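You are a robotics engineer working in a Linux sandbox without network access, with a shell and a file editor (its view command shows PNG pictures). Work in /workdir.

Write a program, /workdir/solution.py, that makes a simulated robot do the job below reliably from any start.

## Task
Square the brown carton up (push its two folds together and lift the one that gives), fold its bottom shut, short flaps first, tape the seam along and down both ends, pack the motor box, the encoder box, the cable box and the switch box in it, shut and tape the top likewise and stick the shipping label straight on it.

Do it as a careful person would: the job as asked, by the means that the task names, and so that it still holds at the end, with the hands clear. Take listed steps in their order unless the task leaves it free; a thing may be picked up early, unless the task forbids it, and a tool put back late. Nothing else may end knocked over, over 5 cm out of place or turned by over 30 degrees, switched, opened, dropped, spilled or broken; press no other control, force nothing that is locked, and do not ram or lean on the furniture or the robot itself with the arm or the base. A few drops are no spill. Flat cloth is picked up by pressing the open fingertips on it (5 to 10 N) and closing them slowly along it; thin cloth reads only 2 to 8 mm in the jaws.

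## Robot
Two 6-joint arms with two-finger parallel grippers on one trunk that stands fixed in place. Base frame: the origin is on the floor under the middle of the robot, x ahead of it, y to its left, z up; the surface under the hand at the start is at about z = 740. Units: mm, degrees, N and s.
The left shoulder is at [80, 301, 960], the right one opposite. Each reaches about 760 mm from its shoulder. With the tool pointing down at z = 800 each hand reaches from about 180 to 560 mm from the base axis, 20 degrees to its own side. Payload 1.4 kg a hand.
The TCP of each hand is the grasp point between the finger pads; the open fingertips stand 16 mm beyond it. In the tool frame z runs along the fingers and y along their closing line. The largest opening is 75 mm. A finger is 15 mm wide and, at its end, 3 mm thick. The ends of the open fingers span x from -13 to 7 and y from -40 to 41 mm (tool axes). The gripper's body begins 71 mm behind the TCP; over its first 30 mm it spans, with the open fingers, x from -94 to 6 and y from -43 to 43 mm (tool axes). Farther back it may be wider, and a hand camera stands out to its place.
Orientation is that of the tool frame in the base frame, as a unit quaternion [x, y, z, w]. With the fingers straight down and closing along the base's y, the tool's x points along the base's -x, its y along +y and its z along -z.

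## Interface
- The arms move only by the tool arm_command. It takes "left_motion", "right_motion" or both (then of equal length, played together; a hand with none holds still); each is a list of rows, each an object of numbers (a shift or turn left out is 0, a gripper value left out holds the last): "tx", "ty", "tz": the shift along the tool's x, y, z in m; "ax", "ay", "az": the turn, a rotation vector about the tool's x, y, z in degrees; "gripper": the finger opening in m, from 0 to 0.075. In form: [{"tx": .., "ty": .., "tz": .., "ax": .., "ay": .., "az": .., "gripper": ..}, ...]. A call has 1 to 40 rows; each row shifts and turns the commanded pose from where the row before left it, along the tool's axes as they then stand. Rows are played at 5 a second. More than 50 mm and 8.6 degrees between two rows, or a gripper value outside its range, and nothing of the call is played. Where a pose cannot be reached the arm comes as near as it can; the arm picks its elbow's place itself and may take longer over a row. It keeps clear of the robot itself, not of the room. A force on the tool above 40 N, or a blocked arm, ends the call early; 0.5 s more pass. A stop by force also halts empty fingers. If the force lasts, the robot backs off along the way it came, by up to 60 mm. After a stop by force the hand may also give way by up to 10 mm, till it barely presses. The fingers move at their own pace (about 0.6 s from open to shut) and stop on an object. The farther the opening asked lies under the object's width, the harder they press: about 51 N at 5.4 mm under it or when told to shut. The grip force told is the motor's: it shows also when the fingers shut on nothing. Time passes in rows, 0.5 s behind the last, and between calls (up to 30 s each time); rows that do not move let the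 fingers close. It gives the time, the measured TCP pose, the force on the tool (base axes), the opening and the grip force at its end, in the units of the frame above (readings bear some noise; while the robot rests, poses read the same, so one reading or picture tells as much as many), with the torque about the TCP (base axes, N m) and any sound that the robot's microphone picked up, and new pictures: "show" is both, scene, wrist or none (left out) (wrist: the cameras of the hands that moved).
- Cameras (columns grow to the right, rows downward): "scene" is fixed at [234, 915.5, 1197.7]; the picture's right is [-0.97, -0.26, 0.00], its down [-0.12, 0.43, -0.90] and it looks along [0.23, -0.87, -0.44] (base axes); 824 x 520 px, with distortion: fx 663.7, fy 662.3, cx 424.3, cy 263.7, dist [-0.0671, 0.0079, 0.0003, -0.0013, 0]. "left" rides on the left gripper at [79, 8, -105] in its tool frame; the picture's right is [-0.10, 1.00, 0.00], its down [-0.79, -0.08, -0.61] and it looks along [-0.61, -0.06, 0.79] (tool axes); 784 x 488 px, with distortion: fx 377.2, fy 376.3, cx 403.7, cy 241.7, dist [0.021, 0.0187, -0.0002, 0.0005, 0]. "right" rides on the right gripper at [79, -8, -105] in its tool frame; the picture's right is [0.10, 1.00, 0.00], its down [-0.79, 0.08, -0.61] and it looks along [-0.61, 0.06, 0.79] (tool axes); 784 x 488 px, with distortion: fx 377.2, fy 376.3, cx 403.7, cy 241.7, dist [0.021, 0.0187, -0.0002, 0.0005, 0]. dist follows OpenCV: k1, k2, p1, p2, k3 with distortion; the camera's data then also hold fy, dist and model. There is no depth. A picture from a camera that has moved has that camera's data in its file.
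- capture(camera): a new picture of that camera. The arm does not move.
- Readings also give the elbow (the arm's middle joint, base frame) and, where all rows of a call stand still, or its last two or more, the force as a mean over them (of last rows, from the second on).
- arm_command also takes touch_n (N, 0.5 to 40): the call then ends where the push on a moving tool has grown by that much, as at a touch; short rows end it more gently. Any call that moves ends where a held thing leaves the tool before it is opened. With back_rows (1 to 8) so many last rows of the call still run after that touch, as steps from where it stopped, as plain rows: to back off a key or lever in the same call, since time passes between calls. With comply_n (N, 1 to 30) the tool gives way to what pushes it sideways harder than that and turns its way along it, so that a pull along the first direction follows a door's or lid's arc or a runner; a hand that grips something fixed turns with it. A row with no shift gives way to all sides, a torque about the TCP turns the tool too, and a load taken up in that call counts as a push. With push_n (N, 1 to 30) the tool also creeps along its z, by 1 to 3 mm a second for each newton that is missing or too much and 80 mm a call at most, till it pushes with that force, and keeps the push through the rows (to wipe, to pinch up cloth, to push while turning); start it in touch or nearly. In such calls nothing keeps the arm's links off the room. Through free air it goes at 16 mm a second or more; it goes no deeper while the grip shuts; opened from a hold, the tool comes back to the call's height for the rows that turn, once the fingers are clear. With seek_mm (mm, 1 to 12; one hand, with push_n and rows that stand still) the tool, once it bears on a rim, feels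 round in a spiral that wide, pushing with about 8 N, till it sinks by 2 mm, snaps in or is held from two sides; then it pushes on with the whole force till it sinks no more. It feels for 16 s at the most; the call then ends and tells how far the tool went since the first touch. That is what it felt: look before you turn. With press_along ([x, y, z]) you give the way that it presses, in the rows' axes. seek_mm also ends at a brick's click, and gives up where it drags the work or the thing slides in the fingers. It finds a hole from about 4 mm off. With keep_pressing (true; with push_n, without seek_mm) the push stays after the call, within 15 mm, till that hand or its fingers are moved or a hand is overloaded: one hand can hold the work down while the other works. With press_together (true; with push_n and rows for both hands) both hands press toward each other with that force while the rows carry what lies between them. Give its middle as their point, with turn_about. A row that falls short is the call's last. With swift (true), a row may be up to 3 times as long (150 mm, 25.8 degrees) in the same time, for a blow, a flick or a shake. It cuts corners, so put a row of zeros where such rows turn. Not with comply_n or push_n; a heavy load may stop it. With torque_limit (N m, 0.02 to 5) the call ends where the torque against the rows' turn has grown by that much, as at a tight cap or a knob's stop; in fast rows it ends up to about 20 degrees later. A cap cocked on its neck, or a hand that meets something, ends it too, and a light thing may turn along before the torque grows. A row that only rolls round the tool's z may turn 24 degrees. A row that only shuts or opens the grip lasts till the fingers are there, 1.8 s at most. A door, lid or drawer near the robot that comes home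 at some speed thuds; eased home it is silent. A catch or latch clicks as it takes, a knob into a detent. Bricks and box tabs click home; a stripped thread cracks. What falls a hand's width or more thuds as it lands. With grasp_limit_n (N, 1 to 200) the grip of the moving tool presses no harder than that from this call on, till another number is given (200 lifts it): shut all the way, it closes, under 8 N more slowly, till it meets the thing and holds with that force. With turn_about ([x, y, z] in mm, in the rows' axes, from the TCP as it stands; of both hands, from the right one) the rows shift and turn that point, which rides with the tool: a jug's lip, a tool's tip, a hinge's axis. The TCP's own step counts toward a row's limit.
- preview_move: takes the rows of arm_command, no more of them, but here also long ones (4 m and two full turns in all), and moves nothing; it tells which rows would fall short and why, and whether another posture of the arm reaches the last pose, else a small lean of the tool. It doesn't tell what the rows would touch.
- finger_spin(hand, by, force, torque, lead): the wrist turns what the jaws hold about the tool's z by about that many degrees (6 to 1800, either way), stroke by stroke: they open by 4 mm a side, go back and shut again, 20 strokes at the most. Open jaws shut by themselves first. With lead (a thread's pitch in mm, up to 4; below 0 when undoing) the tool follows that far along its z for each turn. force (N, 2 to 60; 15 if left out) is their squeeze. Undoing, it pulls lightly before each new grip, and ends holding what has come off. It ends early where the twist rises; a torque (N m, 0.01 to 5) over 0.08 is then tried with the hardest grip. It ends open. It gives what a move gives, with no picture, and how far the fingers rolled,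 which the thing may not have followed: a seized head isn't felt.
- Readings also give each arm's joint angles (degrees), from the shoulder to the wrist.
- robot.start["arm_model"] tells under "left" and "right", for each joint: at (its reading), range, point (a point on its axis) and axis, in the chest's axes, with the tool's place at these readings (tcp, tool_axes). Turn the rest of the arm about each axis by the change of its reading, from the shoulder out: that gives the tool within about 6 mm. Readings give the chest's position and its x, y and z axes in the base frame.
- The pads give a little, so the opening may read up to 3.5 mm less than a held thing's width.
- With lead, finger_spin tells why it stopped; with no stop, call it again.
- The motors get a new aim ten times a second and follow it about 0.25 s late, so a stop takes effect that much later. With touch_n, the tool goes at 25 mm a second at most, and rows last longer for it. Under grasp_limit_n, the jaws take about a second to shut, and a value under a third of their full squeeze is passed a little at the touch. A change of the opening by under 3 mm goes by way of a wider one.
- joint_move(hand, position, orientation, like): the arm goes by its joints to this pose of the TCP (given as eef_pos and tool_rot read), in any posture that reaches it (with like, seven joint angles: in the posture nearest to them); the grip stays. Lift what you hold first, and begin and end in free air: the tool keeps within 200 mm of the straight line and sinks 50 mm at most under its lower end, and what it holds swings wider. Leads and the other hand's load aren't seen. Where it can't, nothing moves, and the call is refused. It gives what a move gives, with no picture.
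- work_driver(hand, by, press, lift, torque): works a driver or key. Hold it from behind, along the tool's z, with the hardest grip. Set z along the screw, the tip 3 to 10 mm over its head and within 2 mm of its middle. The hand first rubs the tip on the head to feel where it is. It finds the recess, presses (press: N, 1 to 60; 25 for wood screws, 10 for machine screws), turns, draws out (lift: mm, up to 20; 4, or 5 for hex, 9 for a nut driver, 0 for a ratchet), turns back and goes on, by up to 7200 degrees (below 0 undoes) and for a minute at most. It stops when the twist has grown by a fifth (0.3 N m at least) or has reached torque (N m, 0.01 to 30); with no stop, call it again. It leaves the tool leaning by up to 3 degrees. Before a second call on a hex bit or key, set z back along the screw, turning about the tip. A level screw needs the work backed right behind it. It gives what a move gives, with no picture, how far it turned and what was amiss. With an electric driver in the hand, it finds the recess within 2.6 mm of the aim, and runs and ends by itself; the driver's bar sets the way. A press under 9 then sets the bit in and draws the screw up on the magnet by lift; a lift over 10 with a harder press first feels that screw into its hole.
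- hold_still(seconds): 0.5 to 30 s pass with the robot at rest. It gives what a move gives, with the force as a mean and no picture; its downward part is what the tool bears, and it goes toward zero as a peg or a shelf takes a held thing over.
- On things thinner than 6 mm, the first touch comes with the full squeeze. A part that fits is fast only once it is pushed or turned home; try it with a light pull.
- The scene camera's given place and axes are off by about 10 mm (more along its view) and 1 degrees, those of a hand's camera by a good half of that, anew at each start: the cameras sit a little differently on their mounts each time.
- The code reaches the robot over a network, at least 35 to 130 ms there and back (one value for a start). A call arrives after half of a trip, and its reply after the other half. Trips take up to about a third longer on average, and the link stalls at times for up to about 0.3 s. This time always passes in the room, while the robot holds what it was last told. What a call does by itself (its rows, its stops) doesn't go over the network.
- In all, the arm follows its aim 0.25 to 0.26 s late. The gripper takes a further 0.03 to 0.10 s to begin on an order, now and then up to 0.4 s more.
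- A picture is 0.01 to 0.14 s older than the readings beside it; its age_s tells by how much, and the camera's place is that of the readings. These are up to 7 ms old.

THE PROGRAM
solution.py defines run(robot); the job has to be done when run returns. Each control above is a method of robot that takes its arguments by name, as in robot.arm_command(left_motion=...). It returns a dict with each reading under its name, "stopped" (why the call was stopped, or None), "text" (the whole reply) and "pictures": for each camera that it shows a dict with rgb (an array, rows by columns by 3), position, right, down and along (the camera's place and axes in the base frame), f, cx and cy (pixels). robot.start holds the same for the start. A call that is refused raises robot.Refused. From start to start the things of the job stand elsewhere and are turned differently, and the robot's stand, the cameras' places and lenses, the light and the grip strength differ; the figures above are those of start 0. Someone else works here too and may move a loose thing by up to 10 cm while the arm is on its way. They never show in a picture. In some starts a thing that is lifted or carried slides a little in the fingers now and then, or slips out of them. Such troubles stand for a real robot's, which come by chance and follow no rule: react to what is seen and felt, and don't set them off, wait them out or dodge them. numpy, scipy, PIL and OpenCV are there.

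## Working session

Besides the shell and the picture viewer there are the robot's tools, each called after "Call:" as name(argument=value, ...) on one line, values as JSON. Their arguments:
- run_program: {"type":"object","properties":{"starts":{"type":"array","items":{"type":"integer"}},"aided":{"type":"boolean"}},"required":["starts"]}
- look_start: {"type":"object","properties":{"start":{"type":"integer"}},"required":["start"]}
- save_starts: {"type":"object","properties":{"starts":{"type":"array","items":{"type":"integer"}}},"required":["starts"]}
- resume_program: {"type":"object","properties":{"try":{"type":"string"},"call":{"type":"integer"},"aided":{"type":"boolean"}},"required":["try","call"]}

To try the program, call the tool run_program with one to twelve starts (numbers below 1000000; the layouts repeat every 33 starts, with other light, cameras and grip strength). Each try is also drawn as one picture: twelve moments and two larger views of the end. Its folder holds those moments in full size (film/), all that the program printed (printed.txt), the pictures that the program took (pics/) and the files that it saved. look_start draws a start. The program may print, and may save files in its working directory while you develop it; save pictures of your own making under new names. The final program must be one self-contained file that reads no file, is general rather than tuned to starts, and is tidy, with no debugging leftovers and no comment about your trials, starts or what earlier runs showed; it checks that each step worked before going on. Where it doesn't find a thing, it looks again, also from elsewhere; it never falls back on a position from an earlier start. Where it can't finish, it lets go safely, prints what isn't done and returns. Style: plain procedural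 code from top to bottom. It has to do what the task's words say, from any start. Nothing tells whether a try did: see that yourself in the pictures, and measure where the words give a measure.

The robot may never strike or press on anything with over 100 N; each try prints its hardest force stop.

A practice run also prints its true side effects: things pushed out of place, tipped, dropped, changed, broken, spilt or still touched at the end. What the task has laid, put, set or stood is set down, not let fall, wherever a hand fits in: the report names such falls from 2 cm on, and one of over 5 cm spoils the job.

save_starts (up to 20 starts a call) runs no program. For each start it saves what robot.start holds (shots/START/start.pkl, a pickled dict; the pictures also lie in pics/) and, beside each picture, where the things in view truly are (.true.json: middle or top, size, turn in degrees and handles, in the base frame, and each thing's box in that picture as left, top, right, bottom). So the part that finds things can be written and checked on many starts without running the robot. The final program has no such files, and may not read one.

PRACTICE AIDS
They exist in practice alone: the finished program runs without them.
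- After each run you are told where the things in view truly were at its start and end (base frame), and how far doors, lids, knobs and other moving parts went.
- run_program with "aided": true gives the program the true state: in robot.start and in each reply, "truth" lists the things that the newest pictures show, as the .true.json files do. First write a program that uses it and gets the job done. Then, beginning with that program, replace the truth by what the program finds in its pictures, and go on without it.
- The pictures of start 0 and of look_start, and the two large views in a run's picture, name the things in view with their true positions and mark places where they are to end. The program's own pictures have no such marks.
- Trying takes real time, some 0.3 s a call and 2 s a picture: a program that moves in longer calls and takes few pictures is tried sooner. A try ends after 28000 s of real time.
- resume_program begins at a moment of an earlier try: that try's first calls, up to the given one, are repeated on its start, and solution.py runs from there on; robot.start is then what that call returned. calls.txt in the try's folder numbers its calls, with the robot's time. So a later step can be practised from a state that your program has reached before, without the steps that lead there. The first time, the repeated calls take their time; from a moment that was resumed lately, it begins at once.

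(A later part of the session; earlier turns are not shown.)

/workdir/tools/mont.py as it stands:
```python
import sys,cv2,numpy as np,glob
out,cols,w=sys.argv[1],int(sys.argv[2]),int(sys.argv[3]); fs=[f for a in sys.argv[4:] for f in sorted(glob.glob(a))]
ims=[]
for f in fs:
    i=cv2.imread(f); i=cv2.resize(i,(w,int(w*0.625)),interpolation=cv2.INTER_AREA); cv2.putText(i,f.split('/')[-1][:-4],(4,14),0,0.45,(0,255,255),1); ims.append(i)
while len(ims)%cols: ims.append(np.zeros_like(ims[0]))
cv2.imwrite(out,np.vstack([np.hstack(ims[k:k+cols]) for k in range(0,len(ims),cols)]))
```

```bash
cd /workdir && for s in 49 43 57 60 39 45 35 50 52 58 62; do echo "=== $s"; awk '/^STEP 3/{f=1} f{print; n++} n>60{exit}' runs/102_start$s/log.txt | grep -v 'FIT\|snap' | sed 's/ F\[[^]]*\]//g; s/ w[0-9.]*//g' | cut -c1-190 | awk '/^STEP 5|TROUBLE/{print; exit} {print}' | grep -v 'carton_views\|look_from' | head -16; done
```

```text
=== 49
STEP 3 turning its bottom up | call 87 t=138.0 rt=276 cpu=20
#90 t=146.7 quarter_turn L[348.8 230.1 890.9] e[-1.9 -2.1  0.7] R[ 346.9 -154.9  893.4] e[2.2 1.9 3.3] 
#91 t=147.7 quarter_turn L[350.7 205.  833.7] e[ 0.4 -0.2  3.6] R[ 345.3 -127.8  834.7] e[0.2 2.  4.5] 
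   LOW MARGIN right 0.2 [336.2 -90.6 839.6] [ 11.4  47.7 156.2 -89.2  49.8  98.8]
#92 t=149.1 quarter_turn L[348.9 179.4 836.7] e[11.3 12.5 -0. ] R[ 347.3 -101.7  839.9] e[ 11.1 -11.1   0.3] 
   NOTE apart 249.94 248
#93 t=154.8 quarter_turn L[400.1 160.9 938.1] e[-0.6 15.  -6.8] R[ 400.7 -118.8  938. ] e[  0.9 -13.8  -7.9] 
#94 t=156.0 quarter_turn L[398.9 152.7 930.8] e[-1.8  6.8  0.9] R[ 400.5 -109.1  928.7] e[ 0.6 -4.2 -2.2] 
   NOTE apart 230.81 248
#95 t=158.6 quarter_turn L[398.4 248.8 992.3] e[-1.3 -0.8 -0.6] R[ 401.2 -208.2  994. ] e[1.5 1.4 1. ] 
   TROUBLE Failed('the carton is not open at the bottom') ['turn_over:1999', 'carton:1044', 'find_carton:1038']
=== 43
STEP 3 turning its bottom up | call 85 t=135.6 rt=265 cpu=19
#88 t=145.1 quarter_turn L[359.  225.4 893. ] e[ 1.4 -0.6  2.9] R[ 349.2 -161.9  891.2] e[1.6 1.  1.1] 
#89 t=146.2 quarter_turn L[358.5 199.7 834.8] e[1.5 0.7 4.7] R[ 349.3 -136.5  832.2] e[ 1.  -0.6  2.1] 
   LOW MARGIN right -0.6 [339.6 -96.6 839.4] [ 10.5  45.1 157.1 -88.1  50.   98.4]
#90 t=147.6 quarter_turn L[355.1 171.8 838.7] e[11.3 11.9  2.2] R[ 348.  -106.4  837.1] e[ 8.3 -9.8 -2.3] 
   NOTE apart 247.2 248
#91 t=153.3 quarter_turn L[401.6 149.9 945.6] e[1.1 4.6 0.6] R[ 397.3 -104.7  946.5] e[-2.2  0.3  0.4] 
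#92 t=154.5 quarter_turn L[402.7 148.8 936.8] e[2.2 3.5 6.9] R[ 399.9 -104.   937.2] e[0.3 1.  6.1] 
   NOTE apart 221.71 248
   TROUBLE Failed('the hands have no hold of the carton') ['turn_over:1997', 'quarter_turn:1277', 'require_held:1124', 'require:27']
=== 57
STEP 3 turning its bottom up | call 89 t=144.2 rt=291 cpu=20
#92 t=152.4 quarter_turn L[343.2 230.  893.8] e[-0.6 -0.8  3.7] R[ 341.7 -158.9  892.7] e[ 1.7 -0.7  2.6] 
#93 t=153.7 quarter_turn L[344.  204.5 836.4] e[0.4 0.7 6.2] R[ 341.3 -131.5  833.2] e[ 1.  -0.3  3. ] 
   LOW MARGIN right -1.3 [331.2 -92.8 839.1] [  9.9  44.7 159.6 -87.6  51.5  97.9]
#94 t=155.1 quarter_turn L[339.1 173.7 840.7] e[7.7 7.8 3.9] R[ 337.1 -102.3  837.6] e[ 5.9 -9.5 -1.6] 
   NOTE apart 244.85 248
#95 t=160.7 quarter_turn L[400.4 156.4 945.9] e[-0.4 10.4  1. ] R[ 400.  -118.4  935.9] e[ -0.1 -13.   -9.7] 
#96 t=161.9 quarter_turn L[401.9 157.  934.6] e[ 1.1 11.   4.8] R[ 401.9 -117.4  927.4] e[  1.7 -11.9  -3.2] 
   NOTE apart 243.36 248
#97 t=164.5 quarter_turn L[398.6 249.2 995.3] e[-1.1 -0.3  2.3] R[ 400.1 -209.5  992.6] e[ 0.4  0.  -0.5] 
   CARTON open at the bottom [386.6  11. ] -83.8 err u 10.3 v 2.5 yaw 2.2
   TRUE c[298.0, 37.0, 876.0] yaw-86.0 tilt90 babo=0 frbo=0 lebo=2 leto=-0 lewa=75 ribo=0 rito=0
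STEP 4 folding the short bottom flaps | call 98 t=173.2 rt=335 cpu=21
#101 t=178.7 slide L[367.6 172.5 907.3] e[-2.3  0.9  4.7] R[ 396.  -149.9  901.7] e[ 0.5 -0.9  2. ] 
#102 t=180.6 slide L[371.6 142.2 907.9] e[-4.3 16.2 -5.4] R[ 392.3 -119.6  901.3] e[ 10.2 -18.5  -8. ] 
   NOTE apart 248.76 252
=== 60
STEP 3 turning its bottom up | call 146 t=224.1 rt=402 cpu=27
#149 t=232.9 quarter_turn L[362.4 230.9 893.1] e[ 1.8 -1.9  3. ] R[ 353.2 -156.2  891. ] e[-0.1 -0.   0.9] 
#150 t=233.9 quarter_turn L[362.4 205.9 835. ] e[2.3 0.1 4.9] R[ 353.1 -128.9  831.1] e[-0.7  0.3  1. ] 
#151 t=235.2 quarter_turn L[359.7 177.2 838. ] e[12.7 11.6  1.7] R[ 353.9 -101.6  834.7] e[  9.4 -12.5  -4.8] 
   NOTE apart 247.84 248
#152 t=240.9 quarter_turn L[402.1 144.6 951.6] e[2.  0.2 6.3] R[ 396.5 -103.3  948.2] e[-2.8  1.2  2. ] 
#153 t=242.0 quarter_turn L[402.9 145.8 937.2] e[2.8 1.5 7. ] R[ 398.1 -103.7  934.2] e[-1.3  0.8  3. ] 
   NOTE apart 218.4 248
   TROUBLE Failed('the hands have no hold of the carton') ['turn_over:1997', 'quarter_turn:1277', 'require_held:1124', 'require:27']
=== 39
STEP 3 turning its bottom up | call 96 t=156.2 rt=286 cpu=20
#99 t=164.5 quarter_turn L[386.6 202.5 893. ] e[ 0.5 -0.9  3.1] R[ 396.3 -185.1  891.9] e[1.2 0.5 2. ] 
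#100 t=165.7 quarter_turn L[385.9 174.9 835.2] e[-0.9 -1.5  5.3] R[ 394.  -159.2  833.7] e[-0.4 -0.6  3.8] 
   LOW MARGIN left 0.4 [375.9 136.4 836.2] [ -0.2  46.8 152.9 -84.5 -59.3 -90.1]
#101 t=167.2 quarter_turn L[384.7 148.4 838.9] e[ 8.7 12.   2.7] R[ 392.2 -131.3  837.4] e[ 10.7 -13.6   0.9] 
   NOTE apart 248.59 248
#102 t=172.9 quarter_turn L[435.9 157.8 943.7] e[ 1.8 14.1 -2.3] R[ 434.1 -120.6  938.2] e[  1.1 -17.5  -8.7] 
#103 t=174.2 quarter_turn L[437.3 159.  931.9] e[ 3.3 15.4  1. ] R[ 437.9 -120.   934.7] e[  4.9 -17.    2.8] 
   NOTE apart 247.96 248
#104 t=176.8 quarter_turn L[435.  249.1 994.3] e[ 0.6 -0.4  1.4] R[ 436.9 -207.6  993.5] e[2.5 1.9 0.6] 
   CARTON open at the bottom [425.5  14.8] -86.3 err u 6.6 v 1.6 yaw 0.7
   TRUE c[337.0, 30.0, 876.0] yaw-87.0 tilt90 babo=0 frbo=0 lebo=1 leto=0 lewa=81 ribo=2 rito=0
STEP 4 folding the short bottom flaps | call 105 t=185.7 rt=329 cpu=21
#108 t=188.2 fold_short_flaps L[ 411.2  207.3 1022.2] e[-1.7 -1.2  4. ] R[ 435.6 -177.7 1021.2] e[-2.5  1.1  3. ] 
#109 t=189.2 fold_short_flaps L[415.5 164.8 998.9] e[-0.3 -0.9  7.6] R[ 434.4 -136.5  995.5] e[-0.8 -0.6  4.2] 
#110 t=192.3 fold_short_flaps L[426.3 108.6 940.5] e[ 16.1 -23.5  61.6] R[447.6 -70.  934.5] e[20.9 33.1 55.6] 
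=== 45
STEP 3 turning its bottom up | call 100 t=151.0 rt=295 cpu=21
#103 t=160.1 quarter_turn L[334.6 241.3 888.5] e[-0.4 -0.7 -1.7] R[ 334.9 -146.3  892. ] e[1.1 0.8 1.8] 
#104 t=161.2 quarter_turn L[334.  215.5 832.9] e[-1.   0.6  2.7] R[ 335.4 -119.5  833. ] e[1.6 0.6 2.8] 
   LOW MARGIN right -3.3 [325.2 -81.5 840.4] [ 14.3  44.8 159.9 -89.3  47.9 101. ]
#105 t=162.6 quarter_turn L[334.4 189.1 838.4] e[11.5 14.1  1.4] R[332.7 -92.8 833.7] e[  7.5 -11.4  -6.6] 
   NOTE apart 250.87 248
   LOW MARGIN left -6.3 [400.4 143.  945.1] [  0.4  45.5  82.   88.9 -58.1 -86.3]
   LOW MARGIN right 0.4 [325.2 -81.5 852.5] [ 14.3  40.1 160.9 -85.6  47.9 101. ]
   TROUBLE Failed('the left hand cannot reach [400. 143. 945.]') ['turn_over:1997', 'quarter_turn:1273', 'move:284', 'play:2188', 'play:250', 'check_reach:220']
=== 35
STEP 3 turning its bottom up | call 96 t=162.5 rt=317 cpu=22
#99 t=170.7 quarter_turn L[342.  241.8 891.2] e[0.9 2.6 1. ] R[ 349.  -147.7  892.4] e[-0.5  2.   2.3] 
#100 t=171.8 quarter_turn L[343.1 213.6 831.8] e[1.4 1.4 1.7] R[ 348.3 -123.8  833.4] e[-0.6 -1.1  3.3] 
#101 t=173.2 quarter_turn L[343.1 186.5 835.5] e[12.4 12.3 -1.2] R[346.5 -94.6 839.2] e[  8.1 -11.   -0.4] 
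   NOTE apart 250.02 248
#102 t=179.0 quarter_turn L[402.5 162.3 939.7] e[ 1.9 16.4 -5.2] R[ 398.1 -118.   939.7] e[ -1.8 -12.6  -6.3] 
#103 t=180.2 quarter_turn L[402.1 162.8 932. ] e[ 1.4 16.9  2.1] R[ 398.4 -117.3  934. ] e[ -1.6 -12.    3.1] 
   NOTE apart 249.09 248
#104 t=182.9 quarter_turn L[400.1 251.4 995.3] e[0.4 1.9 2.3] R[ 397.8 -209.1  993.3] e[-1.9  0.4  0.3] 
   CARTON open at the bottom [379.9  20.2] -90.3 err u 2.8 v -1.0 yaw -0.3
   TRUE c[294.0, 27.0, 876.0] yaw-90.0 tilt90 babo=0 frbo=0 lebo=1 leto=0 lewa=87 ribo=2 rito=-0
STEP 4 folding the short bottom flaps | call 105 t=191.6 rt=355 cpu=23
#108 t=194.0 fold_short_flaps L[ 378.8  215.4 1017.9] e[-2.2  1.1 -0.4] R[ 378.7 -174.9 1018.2] e[-0.2 -1.  -0. ] 
#109 t=195.1 fold_short_flaps L[379.7 173.5 994.1] e[-1.   2.2  2.9] R[ 380.6 -131.4  995.2] e[ 1.5 -0.6  3.9] 
#110 t=198.2 fold_short_flaps L[376.5 121.1 886.8] e[  4.2 -16.2   7.2] R[376.5 -77.2 892.1] e[ 5.3 21.4 13.4] 
#111 t=203.8 fold_short_flaps L[376.2 121.3 886.8] e[  3.8 -16.    7.1] R[376.3 -77.2 891.5] e[ 5.1 21.3 12.8] 
=== 50
STEP 3 turning its bottom up | call 129 t=207.2 rt=397 cpu=25
#132 t=216.8 quarter_turn L[346.9 212.4 887.7] e[ 0.7 -1.4 -2.4] R[ 344.2 -176.3  891.9] e[-0.3 -1.   1.8] 
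#133 t=217.8 quarter_turn L[345.3 185.  829. ] e[-0.8 -1.8 -1.1] R[ 340.6 -150.   830.6] e[-4.1 -1.8  0.5] 
#134 t=219.3 quarter_turn L[345.  157.6 833.5] e[10.8  9.7 -3.4] R[ 343.7 -120.4  836.6] e[  9.2 -11.2  -1.8] 
   NOTE apart 246.84 248
#135 t=225.0 quarter_turn L[400.5 158.9 936.1] e[ 0.  14.2 -8.9] R[ 399.1 -118.8  933.8] e[ -0.5 -14.2 -12.1] 
#136 t=226.2 quarter_turn L[400.4 158.2 929.9] e[-0.2 13.5  0. ] R[ 398.9 -118.5  928.1] e[ -0.8 -13.9  -2.8] 
   NOTE apart 245.69 248
#137 t=228.8 quarter_turn L[398.7 246.5 991.1] e[-1.  -3.  -1.9] R[ 399.6 -209.   991. ] e[-0.   0.5 -2. ] 
   CARTON open at the bottom [390.1   1.5] -89.2 err u 19.4 v 4.9 yaw 0.8
   TRUE c[299.0, 32.0, 876.0] yaw-90.0 tilt90 babo=-1 frbo=1 lebo=1 leto=0 lewa=82 ribo=0 rito=0
STEP 4 folding the short bottom flaps | call 138 t=237.6 rt=438 cpu=26
#141 t=239.8 fold_short_flaps L[ 385.   194.9 1014.7] e[-2.5 -0.6 -3.6] R[ 392.8 -192.1 1015.3] e[ 0.   0.6 -3. ] 
#142 t=240.9 fold_short_flaps L[387.5 153.6 992.5] e[-0.6  1.   1.3] R[ 390.5 -149.2  992.8] e[-1.7  0.4  1.5] 
#143 t=243.9 fold_short_flaps L[388.7  95.6 887.8] e[  8.  -23.5   8.7] R[388.9 -96.7 887.8] e[ 4.9 19.7  8.8] 
#144 t=249.6 fold_short_flaps L[388.3  97.  886.7] e[  7.6 -22.1   7.6] R[388.9 -96.7 887.8] e[ 4.9 19.7  8.8] 
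=== 52
STEP 3 turning its bottom up | call 115 t=171.8 rt=320 cpu=23
#118 t=181.3 quarter_turn L[329.2 227.6 890.5] e[-0.7  0.2  0.3] R[ 340.2 -162.1  892.3] e[ 0.5 -0.6  2.1] 
#119 t=182.3 quarter_turn L[332.6 203.6 835.3] e[2.  3.1 5.1] R[ 341.8 -138.4  835.9] e[ 2.7 -3.9  5.7] 
   LOW MARGIN right 0.4 [328.4 -96.7 838.6] [  9.   43.4 160.4 -83.9  54.2  95.8]
#120 t=183.8 quarter_turn L[328.7 173.2 840.4] e[ 8.6 10.2  3.4] R[ 338.1 -107.1  839.8] e[  9.7 -10.4   1.2] 
   NOTE apart 249.26 248
#121 t=189.4 quarter_turn L[390.5 160.3 940.8] e[-0.7 13.8 -3.8] R[ 389.6 -119.6  937.8] e[ -1.  -13.   -7.6] 
#122 t=190.6 quarter_turn L[390.3 160.3 927. ] e[-0.8 13.8 -2.6] R[ 392.4 -119.   929.3] e[  1.6 -12.4  -1. ] 
   NOTE apart 248.15 248
#123 t=193.2 quarter_turn L[386.1 249.1 992.3] e[-3.6 -0.4 -0.7] R[ 390.9 -208.4  993.9] e[1.1 1.1 0.9] 
   CARTON open at the bottom [378.3  19.6] -88.3 err u 2.3 v 3.7 yaw 0.7
   TRUE c[288.0, 30.0, 876.0] yaw-89.0 tilt90 babo=0 frbo=1 lebo=1 leto=0 lewa=84 ribo=1 rito=-0
STEP 4 folding the short bottom flaps | call 124 t=201.8 rt=358 cpu=24
#127 t=203.9 fold_short_flaps L[ 370.7  212.3 1016.8] e[-2.  -1.3 -1.4] R[ 383.4 -175.8 1019.4] e[-0.7 -1.4  1.2] 
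#128 t=205.0 fold_short_flaps L[371.  170.6 993. ] e[-2.9  0.   1.7] R[ 384.3 -133.   998.1] e[ 1.5 -1.6  6.8] 
#129 t=208.0 fold_short_flaps L[369.7 117.2 890.3] e[  3.2 -19.3  10.7] R[382.4 -79.2 891.2] e[ 8.6 19.4 12.1] 
=== 58
STEP 3 turning its bottom up | call 100 t=153.2 rt=289 cpu=20
#103 t=161.6 quarter_turn L[356.8 228.9 891.5] e[ 1.2 -1.   1.4] R[ 351.3 -158.5  892.1] e[2.3 0.6 2. ] 
#104 t=162.6 quarter_turn L[359.4 202.7 833.8] e[ 4.2 -0.2  3.7] R[ 348.6 -130.7  834.7] e[-0.8  1.4  4.7] 
#105 t=164.0 quarter_turn L[354.8 175.1 836.7] e[12.5 11.2  0.2] R[ 348.9 -103.5  840.1] e[  8.6 -10.9   0.5] 
   NOTE apart 247.51 248
#106 t=169.7 quarter_turn L[401.5 160.5 940.1] e[ 1.1 15.2 -4.9] R[ 399.6 -117.6  935.4] e[  0.1 -12.7 -10.8] 
#107 t=170.9 quarter_turn L[403.  160.6 928. ] e[ 2.6 15.3 -2. ] R[ 400.7 -117.4  926.1] e[  1.1 -12.6  -5. ] 
   NOTE apart 247.01 248
#108 t=173.5 quarter_turn L[400.5 248.3 992.9] e[ 0.9 -1.3 -0.1] R[ 399.  -207.4  993.8] e[-0.6  2.1  0.8] 
   CARTON open at the bottom [389.9  23.1] -90.4 err u -1.3 v 3.2 yaw 0.6
   TRUE c[300.0, 29.0, 876.0] yaw-91.0 tilt90 babo=0 frbo=1 lebo=2 leto=0 lewa=86 ribo=0 rito=-0
STEP 4 folding the short bottom flaps | call 109 t=182.3 rt=330 cpu=22
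#112 t=184.6 fold_short_flaps L[ 390.1  216.3 1017.6] e[-1.2 -0.9 -0.6] R[ 384.8 -169.5 1018.4] e[-3.8  1.5  0.1] 
#113 t=185.6 fold_short_flaps L[391.6 173.6 995.5] e[ 0.6 -0.6  4.3] R[ 387.5 -126.7  996.5] e[-1.3  1.2  5.3] 
#114 t=188.9 fold_short_flaps L[389.  119.6 887.3] e[  6.  -20.1   7.5] R[387.4 -72.9 891.9] e[ 5.9 22.8 13.5] 
#115 t=194.4 fold_short_flaps L[387.7 120.3 886.4] e[  4.6 -19.4   6.6] R[387.7 -72.7 892. ] e[ 6.2 23.  13.5] 
=== 62
STEP 3 turning its bottom up | call 107 t=166.5 rt=323 cpu=21
#110 t=174.1 quarter_turn L[338.6 222.6 892.1] e[-3.  -1.4  2. ] R[ 355.9 -163.9  892.4] e[2.  0.9 2.3] 
#111 t=175.0 quarter_turn L[338.7 197.2 834.7] e[-3.7  0.2  4.6] R[ 356.3 -137.   834.5] e[3.3 0.9 4.4] 
#112 t=176.4 quarter_turn L[335.4 168.9 837.8] e[ 3.3 10.4  1. ] R[ 351.8 -108.5  839.4] e[10.4 -9.2  1.2] 
   NOTE apart 246.7 248
#113 t=182.0 quarter_turn L[397.6 158.6 940.8] e[-2.9 13.4 -4.2] R[ 401.2 -118.5  938.1] e[  1.2 -12.9  -7.7] 
#114 t=183.2 quarter_turn L[399.1 157.5 935.8] e[-1.4 12.2  5.8] R[ 402.3 -119.4  929.2] e[  2.3 -13.8  -1.6] 
   NOTE apart 245.82 248
#115 t=185.8 quarter_turn L[395.4 248.  993.2] e[-4.3 -1.5  0.2] R[ 399.9 -208.7  992.6] e[ 0.2  0.8 -0.4] 
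   CARTON open at the bottom [386.4  23.1] -89.3 err u -4.6 v -1.5 yaw 0.7
   TRUE c[301.0, 23.0, 876.0] yaw-90.0 tilt90 babo=0 frbo=0 lebo=1 leto=0 lewa=87 ribo=1 rito=-0
STEP 4 folding the short bottom flaps | call 116 t=194.4 rt=361 cpu=23
#119 t=196.6 fold_short_flaps L[ 377.8  216.  1018.3] e[-6.  -1.2  0.1] R[ 386.9 -167.7 1021.3] e[-2.   3.2  3.1] 
#120 t=197.5 fold_short_flaps L[379.8 172.9 995.7] e[-4.6 -1.3  4.5] R[ 387.7 -126.7  998.3] e[-0.6  1.3  7. ] 
#121 t=200.5 fold_short_flaps L[377.6 121.3 888.2] e[  0.9 -18.8   8.7] R[388.  -73.6 892.5] e[ 7.9 21.7 13.7] 
#122 t=206.1 fold_short_flaps L[377.1 121.6 887.8] e[  0.4 -18.5   8.3] R[387.7 -74.6 892.4] e[ 7.6 20.7 13.6] 
```

```bash
cd /workdir && for s in 49 43 60 45; do ls runs/102_start$s/*trouble*scene.png | head -1; grep -A2 TROUBLE runs/102_start$s/log.txt | grep TRUE | head -1; done; python3 tools/mont.py /tmp/m.png 2 800 $(for s in 49 43 60 45; do ls runs/102_start$s/*trouble*scene.png | head -1; done)
```

```text
runs/102_start49/s045_trouble_scene.png
   TRUE c[330.0, 40.0, 876.0] yaw-77.0 tilt90 babo=0 frbo=1 frto=0 lebo=2 leto=0 lewa=60 ribo=0 rito=0
runs/102_start43/s038_trouble_scene.png
   TRUE c[332.0, 45.0, 876.0] yaw-76.0 tilt90 babo=0 bato=1 frbo=1 frto=0 lebo=2 leto=0 lewa=57 ribo=2 rito=-0
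runs/102_start60/s053_trouble_scene.png
   TRUE c[339.0, 5.0, 876.0] yaw-56.0 tilt90 babo=0 frbo=1 lebo=2 leto=0 lewa=64 ribo=1 rito=0
runs/102_start45/s040_trouble_scene.png
   TRUE c[394.0, 60.0, 742.0] yaw-91.0 tilt0 babo=0 bato=0 frbo=0 frto=0 lebo=5 leto=0 lewa=81 ribo=0 rito=-0
```

View /tmp/m.png

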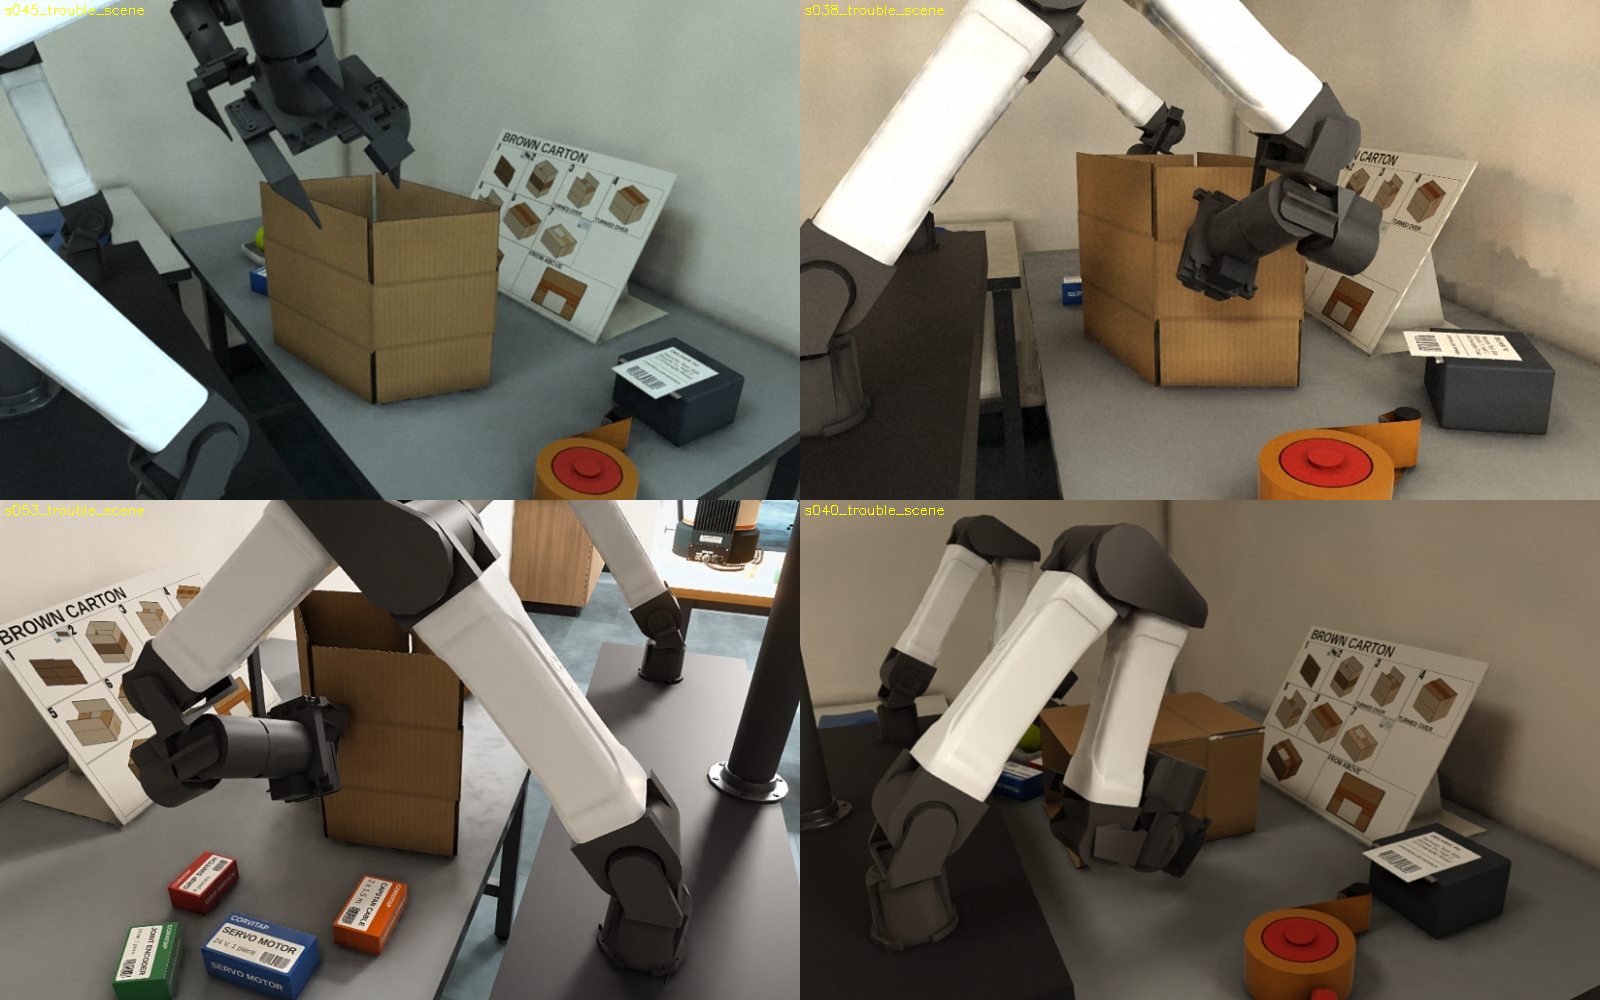

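```bash
cd /workdir && for s in 35 50 52 58 62 39 57; do echo "=== $s"; awk '/^STEP 3/{f=1} /^STEP 7/{exit} f' runs/102_start$s/log.txt | grep 'STEP\|TRUE\|CARTON\|TROUBLE\|slid' | grep -v '^#' | sed 's/babo.*lewa/lewa/; s/ribo.*//; s/| call.*//' | tr '\n' ' ' | sed 's/STEP/\nSTEP/g; s/CARTON/\n   CARTON/g' | cut -c1-220 | head -16; echo; done; cat /tmp/t9.py
```

```text
=== 35

STEP 3 turning its bottom up     
   CARTON open at the bottom [379.9  20.2] -90.3 err u 2.8 v -1.0 yaw -0.3    TRUE c[294.0, 27.0, 876.0] yaw-90.0 tilt90 lewa=87  
STEP 4 folding the short bottom flaps     
   CARTON half shut at the bottom [382.1  16.2] -91.0 err u 4.1 v 0.3 yaw -0.0    TRUE c[295.0, 25.0, 876.0] yaw-91.0 tilt90 lewa=88  
STEP 5 shutting and taping the bottom     NOTE slid 252.59    
   CARTON half shut at the bottom [401.1 -11.8] -36.6 err u -1.3 v -0.9 yaw -1.6    TRUE c[350.0, -81.0, 876.0] yaw-35.0 tilt90 lewa=88     TRUE c[353.0, -82.0, 876.0] yaw-33.0 tilt90 lewa=88     
   CARTON shut at the bottom [404.9  -8.1] -33.8 err u 0.1 v 3.3 yaw -0.8    TRUE c[353.0, -82.0, 876.0] yaw-33.0 tilt90 lewa=88     TRUE c[353.0, -83.0, 876.0] yaw-33.0 tilt90 lewa=88     
   CARTON shut at the bottom [402. -13.] -35.2 err u -0.8 v -0.7 yaw -2.2    TRUE c[353.0, -84.0, 876.0] yaw-33.0 tilt90 lewa=88  
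STEP 6 sliding the carton back     NOTE slid 254.93    
   CARTON shut at the bottom [403.7  25.7] -89.3 err u -1.5 v -0.2 yaw -0.3    TRUE c[317.0, 26.0, 876.0] yaw-89.0 tilt90 lewa=88  

=== 50

STEP 3 turning its bottom up     
   CARTON open at the bottom [390.1   1.5] -89.2 err u 19.4 v 4.9 yaw 0.8    TRUE c[299.0, 32.0, 876.0] yaw-90.0 tilt90 lewa=82  
STEP 4 folding the short bottom flaps     
   CARTON half shut at the bottom [390.3  -7.3] -90.5 err u 5.6 v 3.6 yaw 0.5    TRUE c[300.0, 3.0, 876.0] yaw-91.0 tilt90 lewa=88  
STEP 5 shutting and taping the bottom     NOTE slid 250.92    
   CARTON half shut at the bottom [400.6 -10.4] -36.9 err u 3.8 v 1.9 yaw -2.9    TRUE c[345.0, -80.0, 876.0] yaw-34.0 tilt90 lewa=88     TRUE c[348.0, -80.0, 876.0] yaw-33.0 tilt90 lewa=88     
   CARTON shut at the bottom [399.9  -6.8] -34.1 err u 0.7 v 4.1 yaw -1.1    TRUE c[347.0, -81.0, 876.0] yaw-33.0 tilt90 lewa=88     TRUE c[346.0, -83.0, 876.0] yaw-33.0 tilt90 lewa=88     
   CARTON shut at the bottom [400.  -11.2] -35.9 err u 2.9 v 2.7 yaw -2.9    TRUE c[346.0, -83.0, 876.0] yaw-33.0 tilt90 lewa=88  
STEP 6 sliding the carton back     NOTE slid 252.93    
   CARTON shut at the bottom [403.5  22.9] -87.8 err u -0.9 v 4.5 yaw 0.2    TRUE c[312.0, 22.0, 876.0] yaw-88.0 tilt90 lewa=88  

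=== 52

STEP 3 turning its bottom up     
   CARTON open at the bottom [378.3  19.6] -88.3 err u 2.3 v 3.7 yaw 0.7    TRUE c[288.0, 30.0, 876.0] yaw-89.0 tilt90 lewa=84  
STEP 4 folding the short bottom flaps     
   CARTON half shut at the bottom [379.1  16.5] -90.8 err u 1.7 v 1.2 yaw 0.2    TRUE c[291.0, 23.0, 876.0] yaw-91.0 tilt90 lewa=88  
STEP 5 shutting and taping the bottom     NOTE slid 253.61    
   CARTON half shut at the bottom [402.9  -8.9] -36.4 err u -1.2 v 3.9 yaw -1.4    TRUE c[349.0, -82.0, 876.0] yaw-35.0 tilt90 lewa=88     TRUE c[356.0, -82.0, 876.0] yaw-33.0 tilt90 lewa=88     
   CARTON shut at the bottom [406.4  -6.4] -33.2 err u -2.0 v 3.9 yaw -0.2    TRUE c[356.0, -82.0, 876.0] yaw-33.0 tilt90 lewa=88     TRUE c[356.0, -82.0, 876.0] yaw-33.0 tilt90 lewa=88     
   CARTON shut at the bottom [407.6  -8.3] -34.5 err u 0.2 v 2.9 yaw -1.5    TRUE c[356.0, -82.0, 876.0] yaw-33.0 tilt90 lewa=88  
STEP 6 sliding the carton back     NOTE slid 253.1    
   CARTON shut at the bottom [391.   26.4] -89.1 err u -3.8 v 3.1 yaw -0.1    TRUE c[301.0, 24.0, 876.0] yaw-89.0 tilt90 lewa=88  

=== 58

STEP 3 turning its bottom up     
   CARTON open at the bottom [389.9  23.1] -90.4 err u -1.3 v 3.2 yaw 0.6    TRUE c[300.0, 29.0, 876.0] yaw-91.0 tilt90 lewa=86  
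STEP 4 folding the short bottom flaps     
   CARTON half shut at the bottom [388.4  20.3] -90.5 err u 3.9 v 0.6 yaw 0.5    TRUE c[301.0, 29.0, 876.0] yaw-91.0 tilt90 lewa=88  
STEP 5 shutting and taping the bottom     NOTE slid 249.7    
   CARTON half shut at the bottom [401.4  -9.2] -36.5 err u -0.9 v 1.3 yaw -2.5    TRUE c[350.0, -81.0, 876.0] yaw-34.0 tilt90 lewa=88     TRUE c[355.0, -82.0, 876.0] yaw-32.0 tilt90 lewa=88     
   CARTON shut at the bottom [402.6  -6.4] -31.8 err u -2.5 v 2.4 yaw 0.2    TRUE c[355.0, -82.0, 876.0] yaw-32.0 tilt90 lewa=88     TRUE c[354.0, -83.0, 876.0] yaw-32.0 tilt90 lewa=88     
   CARTON shut at the bottom [404.5  -9. ] -34.6 err u 0.6 v 1.2 yaw -2.6    TRUE c[355.0, -82.0, 876.0] yaw-32.0 tilt90 lewa=88  
STEP 6 sliding the carton back     NOTE slid 252.19    
   CARTON shut at the bottom [400.1  26.4] -89.4 err u -0.5 v 2.2 yaw -0.4    TRUE c[311.0, 27.0, 876.0] yaw-89.0 tilt90 lewa=88  

=== 62

STEP 3 turning its bottom up     
   CARTON open at the bottom [386.4  23.1] -89.3 err u -4.6 v -1.5 yaw 0.7    TRUE c[301.0, 23.0, 876.0] yaw-90.0 tilt90 lewa=87  
STEP 4 folding the short bottom flaps     
   CARTON half shut at the bottom [386.6  19.7] -89.3 err u 1.0 v -2.3 yaw 0.7    TRUE c[302.0, 24.0, 876.0] yaw-90.0 tilt90 lewa=88  
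STEP 5 shutting and taping the bottom     NOTE slid 249.27    
   CARTON half shut at the bottom [398.5 -10.3] -36.3 err u -2.3 v -1.3 yaw -1.3    TRUE c[350.0, -81.0, 876.0] yaw-35.0 tilt90 lewa=89     TRUE c[356.0, -84.0, 876.0] yaw-30.0 tilt90 lewa=88     
   CARTON shut at the bottom [399.2  -7.1] -30.9 err u -4.5 v 2.1 yaw -0.9    TRUE c[356.0, -85.0, 876.0] yaw-30.0 tilt90 lewa=88     TRUE c[354.0, -88.0, 876.0] yaw-30.0 tilt90 lewa=88     
   CARTON shut at the bottom [399.6 -10. ] -31.7 err u -3.0 v 0.7 yaw -1.7    TRUE c[356.0, -86.0, 876.0] yaw-30.0 tilt90 lewa=88  
STEP 6 sliding the carton back     NOTE slid 251.29    
   CARTON shut at the bottom [399.5  23.3] -88.9 err u -2.6 v -1.5 yaw 0.1    TRUE c[314.0, 22.0, 876.0] yaw-89.0 tilt90 lewa=88  

=== 39

STEP 3 turning its bottom up     
   CARTON open at the bottom [425.5  14.8] -86.3 err u 6.6 v 1.6 yaw 0.7    TRUE c[337.0, 30.0, 876.0] yaw-87.0 tilt90 lewa=81  
STEP 4 folding the short bottom flaps     TROUBLE Failed('the carton is not half shut at the bottom') ['fold_short:2006', 'find_carton:1038']    TRUE c[333.0, 33.0, 876.0] yaw-22.0 tilt90 lewa=41     TROUBLE Failed('the 

=== 57

STEP 3 turning its bottom up     
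   CARTON open at the bottom [386.6  11. ] -83.8 err u 10.3 v 2.5 yaw 2.2    TRUE c[298.0, 37.0, 876.0] yaw-86.0 tilt90 lewa=75  
STEP 4 folding the short bottom flaps     NOTE slid 249.01    
   CARTON open at the bottom [408.8   8.7] -83.4 err u 9.3 v 2.6 yaw 2.6    TRUE c[320.0, 33.0, 876.0] yaw-86.0 tilt90 lewa=76     TROUBLE Failed('the hands have no hold of the carton') ['fold_short:2003', 'bring_to:1988

exec(open('/workdir/tools/off.py').read())
np.set_printoptions(precision=0,suppress=True)
v=load_with_state('098_start2',55)
rec=[]
def swing(grips=None,**g):
    for s,p in g.items(): rec.append((s,margin(s,*p),fitgap(s,p)))
def move(speed=0,spin=0,grips=None,**g):
    for s,w in g.items():
        for p in (w if isinstance(w,list) else [w]): rec.append((s,margin(s,*p),fitgap(s,p)))
def fitgap(s,p): return gaps_to([FIXTURES[k] for k in FIXTURES if 'shoulder' not in k],*body(s,joints_for(s,*p)[None],np.zeros(1))).min()
def check_reach(*a): pass
def require_held(*a,**k): pass
def dev(*a): pass
def dev_note(*a): pass
def apart(*a): return 0
def rep(f,*a):
    rec.clear(); f(*a); return ' '.join(f"{s[0]}{min(m for t,m,g in rec if t==s):4.0f}/{min(g for t,m,g in rec if t==s):3.0f}" for s in SIDES)
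for sq in (400,435):
  state['square']=vec(sq,20,740); print('station',sq)
  for x in range(310,501,20):
    m=vec(x,20,740)
    print(x,'| t1',rep(quarter_turn,m,-90,89,136,(-45,0),0),'| t2',rep(quarter_turn,m,-90,136,89,(-55,-13),44),'| t3',rep(quarter_turn,m,-90,89,54,(-46,0),0),'| s812',rep(slide,m,-90,state['square'],-90,812),'| s890',rep(slide,m,-90,state['square'],-90,890))
```

```bash
cd /workdir && cat src/find.py
```

```text
# ---------------------------------------------------------------- calibration and survey

FLAT_CARTON = [np.array([(u, v, z) for u, z in ((-206, 0), (-206, 7), (-35, 11), (35, 0), (204.5, 5), (203, 11))
                         for v in (-135.5, 135.5)])]
GUN_RED = [disc(133, 25.5, 36, (54,)), block((-60, 68), (-11, 11), (12, 46))]
LABEL_ON_FEEDER = [block((-38, 38), (-57, 57), (75,))]
BOARD_LEAN = np.radians(27)
BOARD_DRAWINGS = [np.array([(a, b * np.sin(BOARD_LEAN), b * np.cos(BOARD_LEAN)) for a, b in outline]) for outline in (
    ((54, 13), (54, 79), (147, 79), (147, 13)), ((-149, 36), (-149, 64), (-117, 86), (-55, 64), (-55, 36), (-87, 14)))]
BOX_SIZE = {"motor box": (100, 55, 40), "encoder box": (75, 50, 35), "cable box": (85, 52, 28), "switch box": (70, 45, 30)}
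# Joint angles of the right arm, mirrored for the left one, that show the table from many sides.
SURVEY = [(-15, -8, 91, 78, 5, -14), (12, 20, 62, 70, 0, 0), (56, -25, 105, 75, -13, -103), (-13, 17, 102, 74, 48, -102),
          (59, -39, 158, 21, -26, -101), (-2, -40, 150, 42, 31, -95), (27, 39, 70, 76, 14, -71), (-27, 1, 127, 69, 44, -30),
          (21, -6, 120, 55, 19, -5), (16, 30, 88, 64, 34, 59), (13, -37, 155, 23, 33, 99), (70, -40, 142, 46, -28, 102),
          (-42, 3, 98, 69, 28, -69)]
MIRROR = {"left": vec(-1, 1, 1, 1, -1, -1), "right": np.ones(6)}
ERROR_SPREADS = np.r_[0.6, 0.8, 0.8, 2.5, 2.5, 2.5, 2.5, 2.5, 2.5, 0.3, 7, 7, 7, 0.6, 0.6, 0.6]
FINGER_ENDS = np.array([(6.8, -40.2, 16), (6.8, 40.2, 16)])


def finger_ends(views):
    """The pixels at which one hand's views show the ends of its open fingers."""
    dark = (np.mean([view["masks"]["dark"] for view in views], axis=0) > 0.6).astype(np.uint8)
    patches, ends = cv2.connectedComponents(cv2.morphologyEx(dark, cv2.MORPH_OPEN, np.ones((3, 3), np.uint8)))[1], []
    for x, y in project(views[0], state["mount"][views[0]["side"]], FINGER_ENDS).astype(int):
        near = patches[y - 70:y + 70, x - 75:x + 75]
        rows, columns = np.nonzero(near == 1 + np.bincount(near[-1], minlength=2)[1:].argmax())
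        ends.append((x - 75 + columns[rows < rows[0] + 4].mean(), y - 70 + rows[0]))
    return np.array(ends)


def calibrate(views):
    """Fit both arms' errors to the outline of the flat carton in all views; returns its place, or None."""
    homes = {side: joints_for(side, vec(280, 300 * SIGN[side], 750), DOWN) for side in SIDES}
    own = {side: [view for view in views if view["side"] == side] for side in SIDES}
    ends = {side: finger_ends(own[side]) for side in SIDES}

    def errors_in(x):
        """The arms read true where they touch the table in front of their shoulders."""
        errors = {"left": x[3:19].copy(), "right": x[19:].copy()}
        for side, q in homes.items():
            errors[side][SEAT] -= pose_for(side, q + unread(q, errors[side]))[0] - pose_for(side, q)[0]
        return errors

    def unpack(x):
        errors = errors_in(x)
        return [(camera_pose(view, errors[view["side"]]), x[:3]) for view in views]

    def finger_misses(x):
        return np.concatenate([project(own[side][0], mount_of(side, errors), FINGER_ENDS) - ends[side]
                               for side, errors in zip(SIDES, (x[3:19], x[19:]))]).ravel()

    place = search(views[::3], FLAT_CARTON, "card", around((400, 0), -90, 160, 80, (-30, 0, 30)), (32, 16, 8))[0]
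    x, _, fitting = adjust([(view, FLAT_CARTON, "card") for view in views], np.r_[place, np.zeros(32)],
                           np.r_[50, 50, 20, ERROR_SPREADS, ERROR_SPREADS], unpack, (44, 40, 30, 20, 12, 8, 5), finger_misses)
    dev_fit("calibration", x, finger_misses(x), fitting, len(views))
    if fitting < 0.7:
        return None
    state["errors"] = errors_in(x)
    for side in SIDES:
        resync(side)
    for view in views:
        view["free"] = unhidden(view)
    return x[:3]


def lying_carton(angle):
    """The carton as a tube on its side, its short walls raised to an angle."""
    lean, height = 85 * np.cos(np.radians(angle)), 8 + 170 * np.sin(np.radians(angle))
    return [np.r_[block((-124 - lean, 124 - lean), (-135.5, 135.5), (0,)), block((lean - 124, lean + 124), (-135.5, 135.5), (height,))]]


def standing_carton(top, open_flaps):
    height = top - TABLE
    flaps = [block((-120, 120), (v - 2, v + 2), (height, height + 82)) for v in (-87, 87)]
    return [block((-124, 124), (-89, 89), (0, height + 79 * (open_flaps == 4)))] + flaps * (open_flaps == 2)


INVERTED_TOP, UPRIGHT_TOP = 930.0, 848.0
OPENINGS = {"flat": 0, "barely open": 9, "a little open": 20, "half open": 40, "nearly square": 60, "a tube": 84}
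STAGES = {**{stage: lying_carton(angle) if angle else FLAT_CARTON for stage, angle in OPENINGS.items()},
          "lying on its side": [block((-124, 124), (-136, 54), (0, 178))],
          **{f"{how} at the {end}": standing_carton(top, open_flaps) for end, top in (("bottom", INVERTED_TOP), ("top", UPRIGHT_TOP))
             for how, open_flaps in (("open", 4), ("half shut", 2), ("shut", 0))}}


def box_shape(size):
    return [block((-size[0] / 2, size[0] / 2), (-size[1] / 2, size[1] / 2), (0, size[2]))]


def box_in(views, name):
    """A box's place; it is noted whether it lies on its base or on its side."""
    length, width, height = BOX_SIZE[name]
    starts = starts_at([spot for spot in spots_of(views, BOX_COLOUR[name], height / 2) if spot[1] > -200], (0, 45, 90, 135))
    fitting, place = best_fit(views, box_shape(BOX_SIZE[name]), BOX_COLOUR[name], starts)
    state["size"][name] = BOX_SIZE[name]
    if fitting < 0.7:
        on_side, other_place = best_fit(views, box_shape((length, height, width)), BOX_COLOUR[name], starts)
        if on_side > fitting + 0.2:
            fitting, place, state["size"][name] = on_side, other_place, (length, height, width)
    return place if fitting > 0.62 else None


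def gun_in(views):
    spots = [spot for spot in spots_of(views, "gun red", 54, 1000, 7000) if spot[1] < -100]
    return locate(views, GUN_RED, "gun red", starts_at(spots, range(-30, 91, 30), (133, 25.5)), 0.45)


def label_in(views):
    return locate(views, LABEL_ON_FEEDER, "white", starts_at(spots_of(views, "white", 75, 1000, 12000), (-120, -90, -60)))


def board_in(views):
    spots = [spot for spot in spots_of(views, "card", 41, 1500, 9000) if spot[0] > 450]
    return locate(views, BOARD_DRAWINGS, "card", starts_at(spots, (-105, -90, -75), (100, 21)), 0.45, 8)


def ball_in(views):
    spots = starts_at(spots_of(views, "yellow", 37, 1000, 6000), (0,))
    ball = [np.concatenate([disc(0, 0, 33 * np.cos(a), (37 + 33 * np.sin(a),)) for a in np.radians((-30, 0, 30, 60, 89))])]
    return locate(views, ball, "yellow", spots, 0.3, 8)


GRID = block(range(160, 900, 10), range(-700, 700, 10), (TABLE,))


def on_table_top(view, points, image, scale=1):
    """What an image of a view shows at points of the table top, and which of them it faces unhidden."""
    camera = camera_pose(view)
    pixels, rays_out = project(view, camera, points).astype(np.float32)[None], points - camera[0]
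    facing = (rays_out @ camera[1][:, 2] > 40) & (np.linalg.norm(rays_out, axis=1) < 2 * (camera[0][2] - TABLE))
    free = cv2.remap(view["free"].astype(np.uint8), pixels / COARSE, None, cv2.INTER_NEAREST)[0]
    return cv2.remap(image.astype(np.float32), pixels / scale, None, cv2.INTER_LINEAR)[0], facing & (free > 0)


def bare_table(views):
    """For each point of the grid, whether most views that face it show the bare table top there."""
    return sum(np.multiply(*on_table_top(view, GRID, layer(view, "grey")[1], COARSE)) for view in views) > 0


def right_edge(views):
    """How far the table reaches to the right: the line beyond the tape gun across which all views change in brightness."""
    handle, yaw = state["gun"]
    ys = np.arange(min(handle[1] + 133 * np.sin(np.radians(yaw)), state["label"][0][1]) - 50, -720, -3)
    steps, counts = 0, 0
    for view in views:
        light, seen = (a.reshape(-1, len(ys)) for a in on_table_top(view, block(handle[0] + np.arange(0, 500, 10), ys, (TABLE,)), view["light"]))
        seen = seen[:, 3:] & seen[:, :-3]
        steps, counts = steps + (np.minimum(abs(light[:, 3:] - light[:, :-3]), 0.2) * seen).sum(0), counts + seen.sum(0)
    steps = steps / (counts + 40)
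    dev_edge(ys, steps)
    return ys[np.nonzero(steps > 0.85 * steps.max())[0][-1]]


def is_table(spot):
    return state["table"][np.linalg.norm(GRID - spot, axis=1) < 50].mean() > 0.85


def note_box(name, middle, yaw):
    length, width, height = state["size"][name]
    state["room"][name] = (middle, yaw, length / 2, width / 2, TABLE + height)


def note_gun(handle, yaw):
    state["gun"], frame = (handle, yaw), turn(Z, yaw)
    if not state["gun_touched"]:
        state["gun_at_first"] = state["gun"]
    state["room"].update(roll=(handle + frame @ vec(133, 25, 0), yaw, 50, 50, TABLE + 58),
                         handle=(handle + frame @ vec(10, 0, 0), yaw, 72, 12, TABLE + 47),
                         roller=(handle + frame @ vec(210, -18, 0), yaw, 38, 28, TABLE + 55))


def note_label(middle, yaw):
    state["label"], state["room"]["feeder"] = (middle, yaw), (middle + 14 * heading(yaw + 90), yaw, 60, 72, TABLE + 75)


def note_carton(stage, middle, yaw, seen=False):
    length, width, height = abs(np.concatenate(STAGES[stage])).max(0)
    state["room"]["carton"] = (middle, yaw, length, width, TABLE + height)
    state.update(stage=stage, carton=(middle, yaw), seen=seen)


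def carton_views(sides=SIDES, azimuth=66, distance=455):
    middle, *_, top = state["room"]["carton"]
    target = middle + (top - TABLE) / 2 * Z
    elevation = np.interp(target[2], (750, 800, 870), (52, 44, 35))
    return look_from(**{side: view_pose(side, target, distance, -azimuth * SIGN[side], elevation, 25 * SIGN[side]) for side in sides})


def find_carton(*stages, sides=SIDES):
    """Look for the carton near where it was, and note which of these stages it shows; returns the views."""
    views = []
    for azimuth, distance in ((66, 455), (36, 505), (81, 505)):
        views += carton_views(sides, azimuth, distance)
        fits_found = []
        for stage in stages:
            fits_found.append((*best_fit(views, STAGES[stage], "card", around(*state["carton"], turns=(-20, 0, 20)), 5), stage))
            if fits_found[-1][0] > 0.75:
                break
        fitting, place, stage = max(fits_found, key=lambda fit: fit[0])
        if fitting > 0.45:
            note_carton(stage, *on_table(place), seen=True)
            dev_carton(views)
            return views
    raise Failed("the carton is not " + " or ".join(stages))


def carton(*other_stages):
    """The carton's place; it is looked for unless it has been seen since it was last touched."""
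    if not state["seen"]:
        find_carton(*dict.fromkeys((state["stage"], *other_stages)))
    return state["carton"]


def flaps_stand(views, end, how, folded):
    """Whether the views show the flaps that stand up at one stage and are folded at the next."""
    middle, yaw = state["carton"]
    share = max(coverage([view], STAGES[f"{how} at the {end}"], (*middle[:2], yaw), "card", STAGES[f"{folded} at the {end}"]) for view in views)
    dev_note('flaps', how, share)
    return share > 0.65


def find_box(name, near):
    targets = [near, vec(350, 330, TABLE), vec(600, 400, TABLE), vec(600, 120, TABLE), vec(260, 100, TABLE)]
    note_box(name, *on_table(find(name, "left", targets, 330, lambda views: box_in(views, name))))


def find_gun(near):
    note_gun(*on_table(find("tape gun", "right", [near], 380, gun_in)))


def find_label(near):
    note_label(*on_table(find("label", "right", [near + 75 * Z], 260, label_in)))


def survey():
    """Look round with both hands, calibrate the arms and note where everything is."""
    state["room"] = {"things": (vec(500, 0, 0), 0, 600, 900, 830), "board": (vec(900, 0, 0), 0, 345, 320, 1010)}
    views, flat = [], None
    for tilt in (0, 8):
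        for q in SURVEY:
            views += look_from(**{side: pose_for(side, (q - tilt * np.eye(6)[3]) * MIRROR[side]) for side in SIDES})
        flat = calibrate(views)
        if flat is not None:
            break
    require(flat is not None, "the flat carton is nowhere to be seen")
    note_carton("flat", *on_table(flat))
    for name in BOX_SIZE:
        place = box_in(views, name)
        if place is None:
            find_box(name, vec(450, 300, TABLE))
        else:
            note_box(name, *on_table(place))
    for place, note, look_again, near in ((gun_in(views), note_gun, find_gun, vec(430, -350, TABLE)),
                                          (label_in(views), note_label, find_label, vec(650, -350, TABLE))):
        if place is None:
            look_again(near)
        else:
            note(*on_table(place))
    board, ball = board_in(views), ball_in(views)
    foot, yaw = on_table(find("instruction board", "right", [vec(700, 0, 800)], 450, board_in) if board is None else board)
    del state["room"]["things"], state["room"]["board"]
    for step in range(6):
        front = 44 * step * np.tan(BOARD_LEAN)
        state["room"]["board", step] = (foot + (193 + front) / 2 * heading(yaw + 90), yaw, 210, (193 - front) / 2, TABLE + 44 * (step + 1))
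    if ball is not None:
        state["room"].update(dish=(on_table(ball)[0], 0, 60, 60, TABLE + 22), ball=(on_table(ball)[0], 0, 33, 33, TABLE + 70))
    state["table_edge"] = right_edge(views)
    state["table"] = bare_table(views) | (gaps_to(state["room"].values(), GRID[:, None], 0).min(1) < 25)
```

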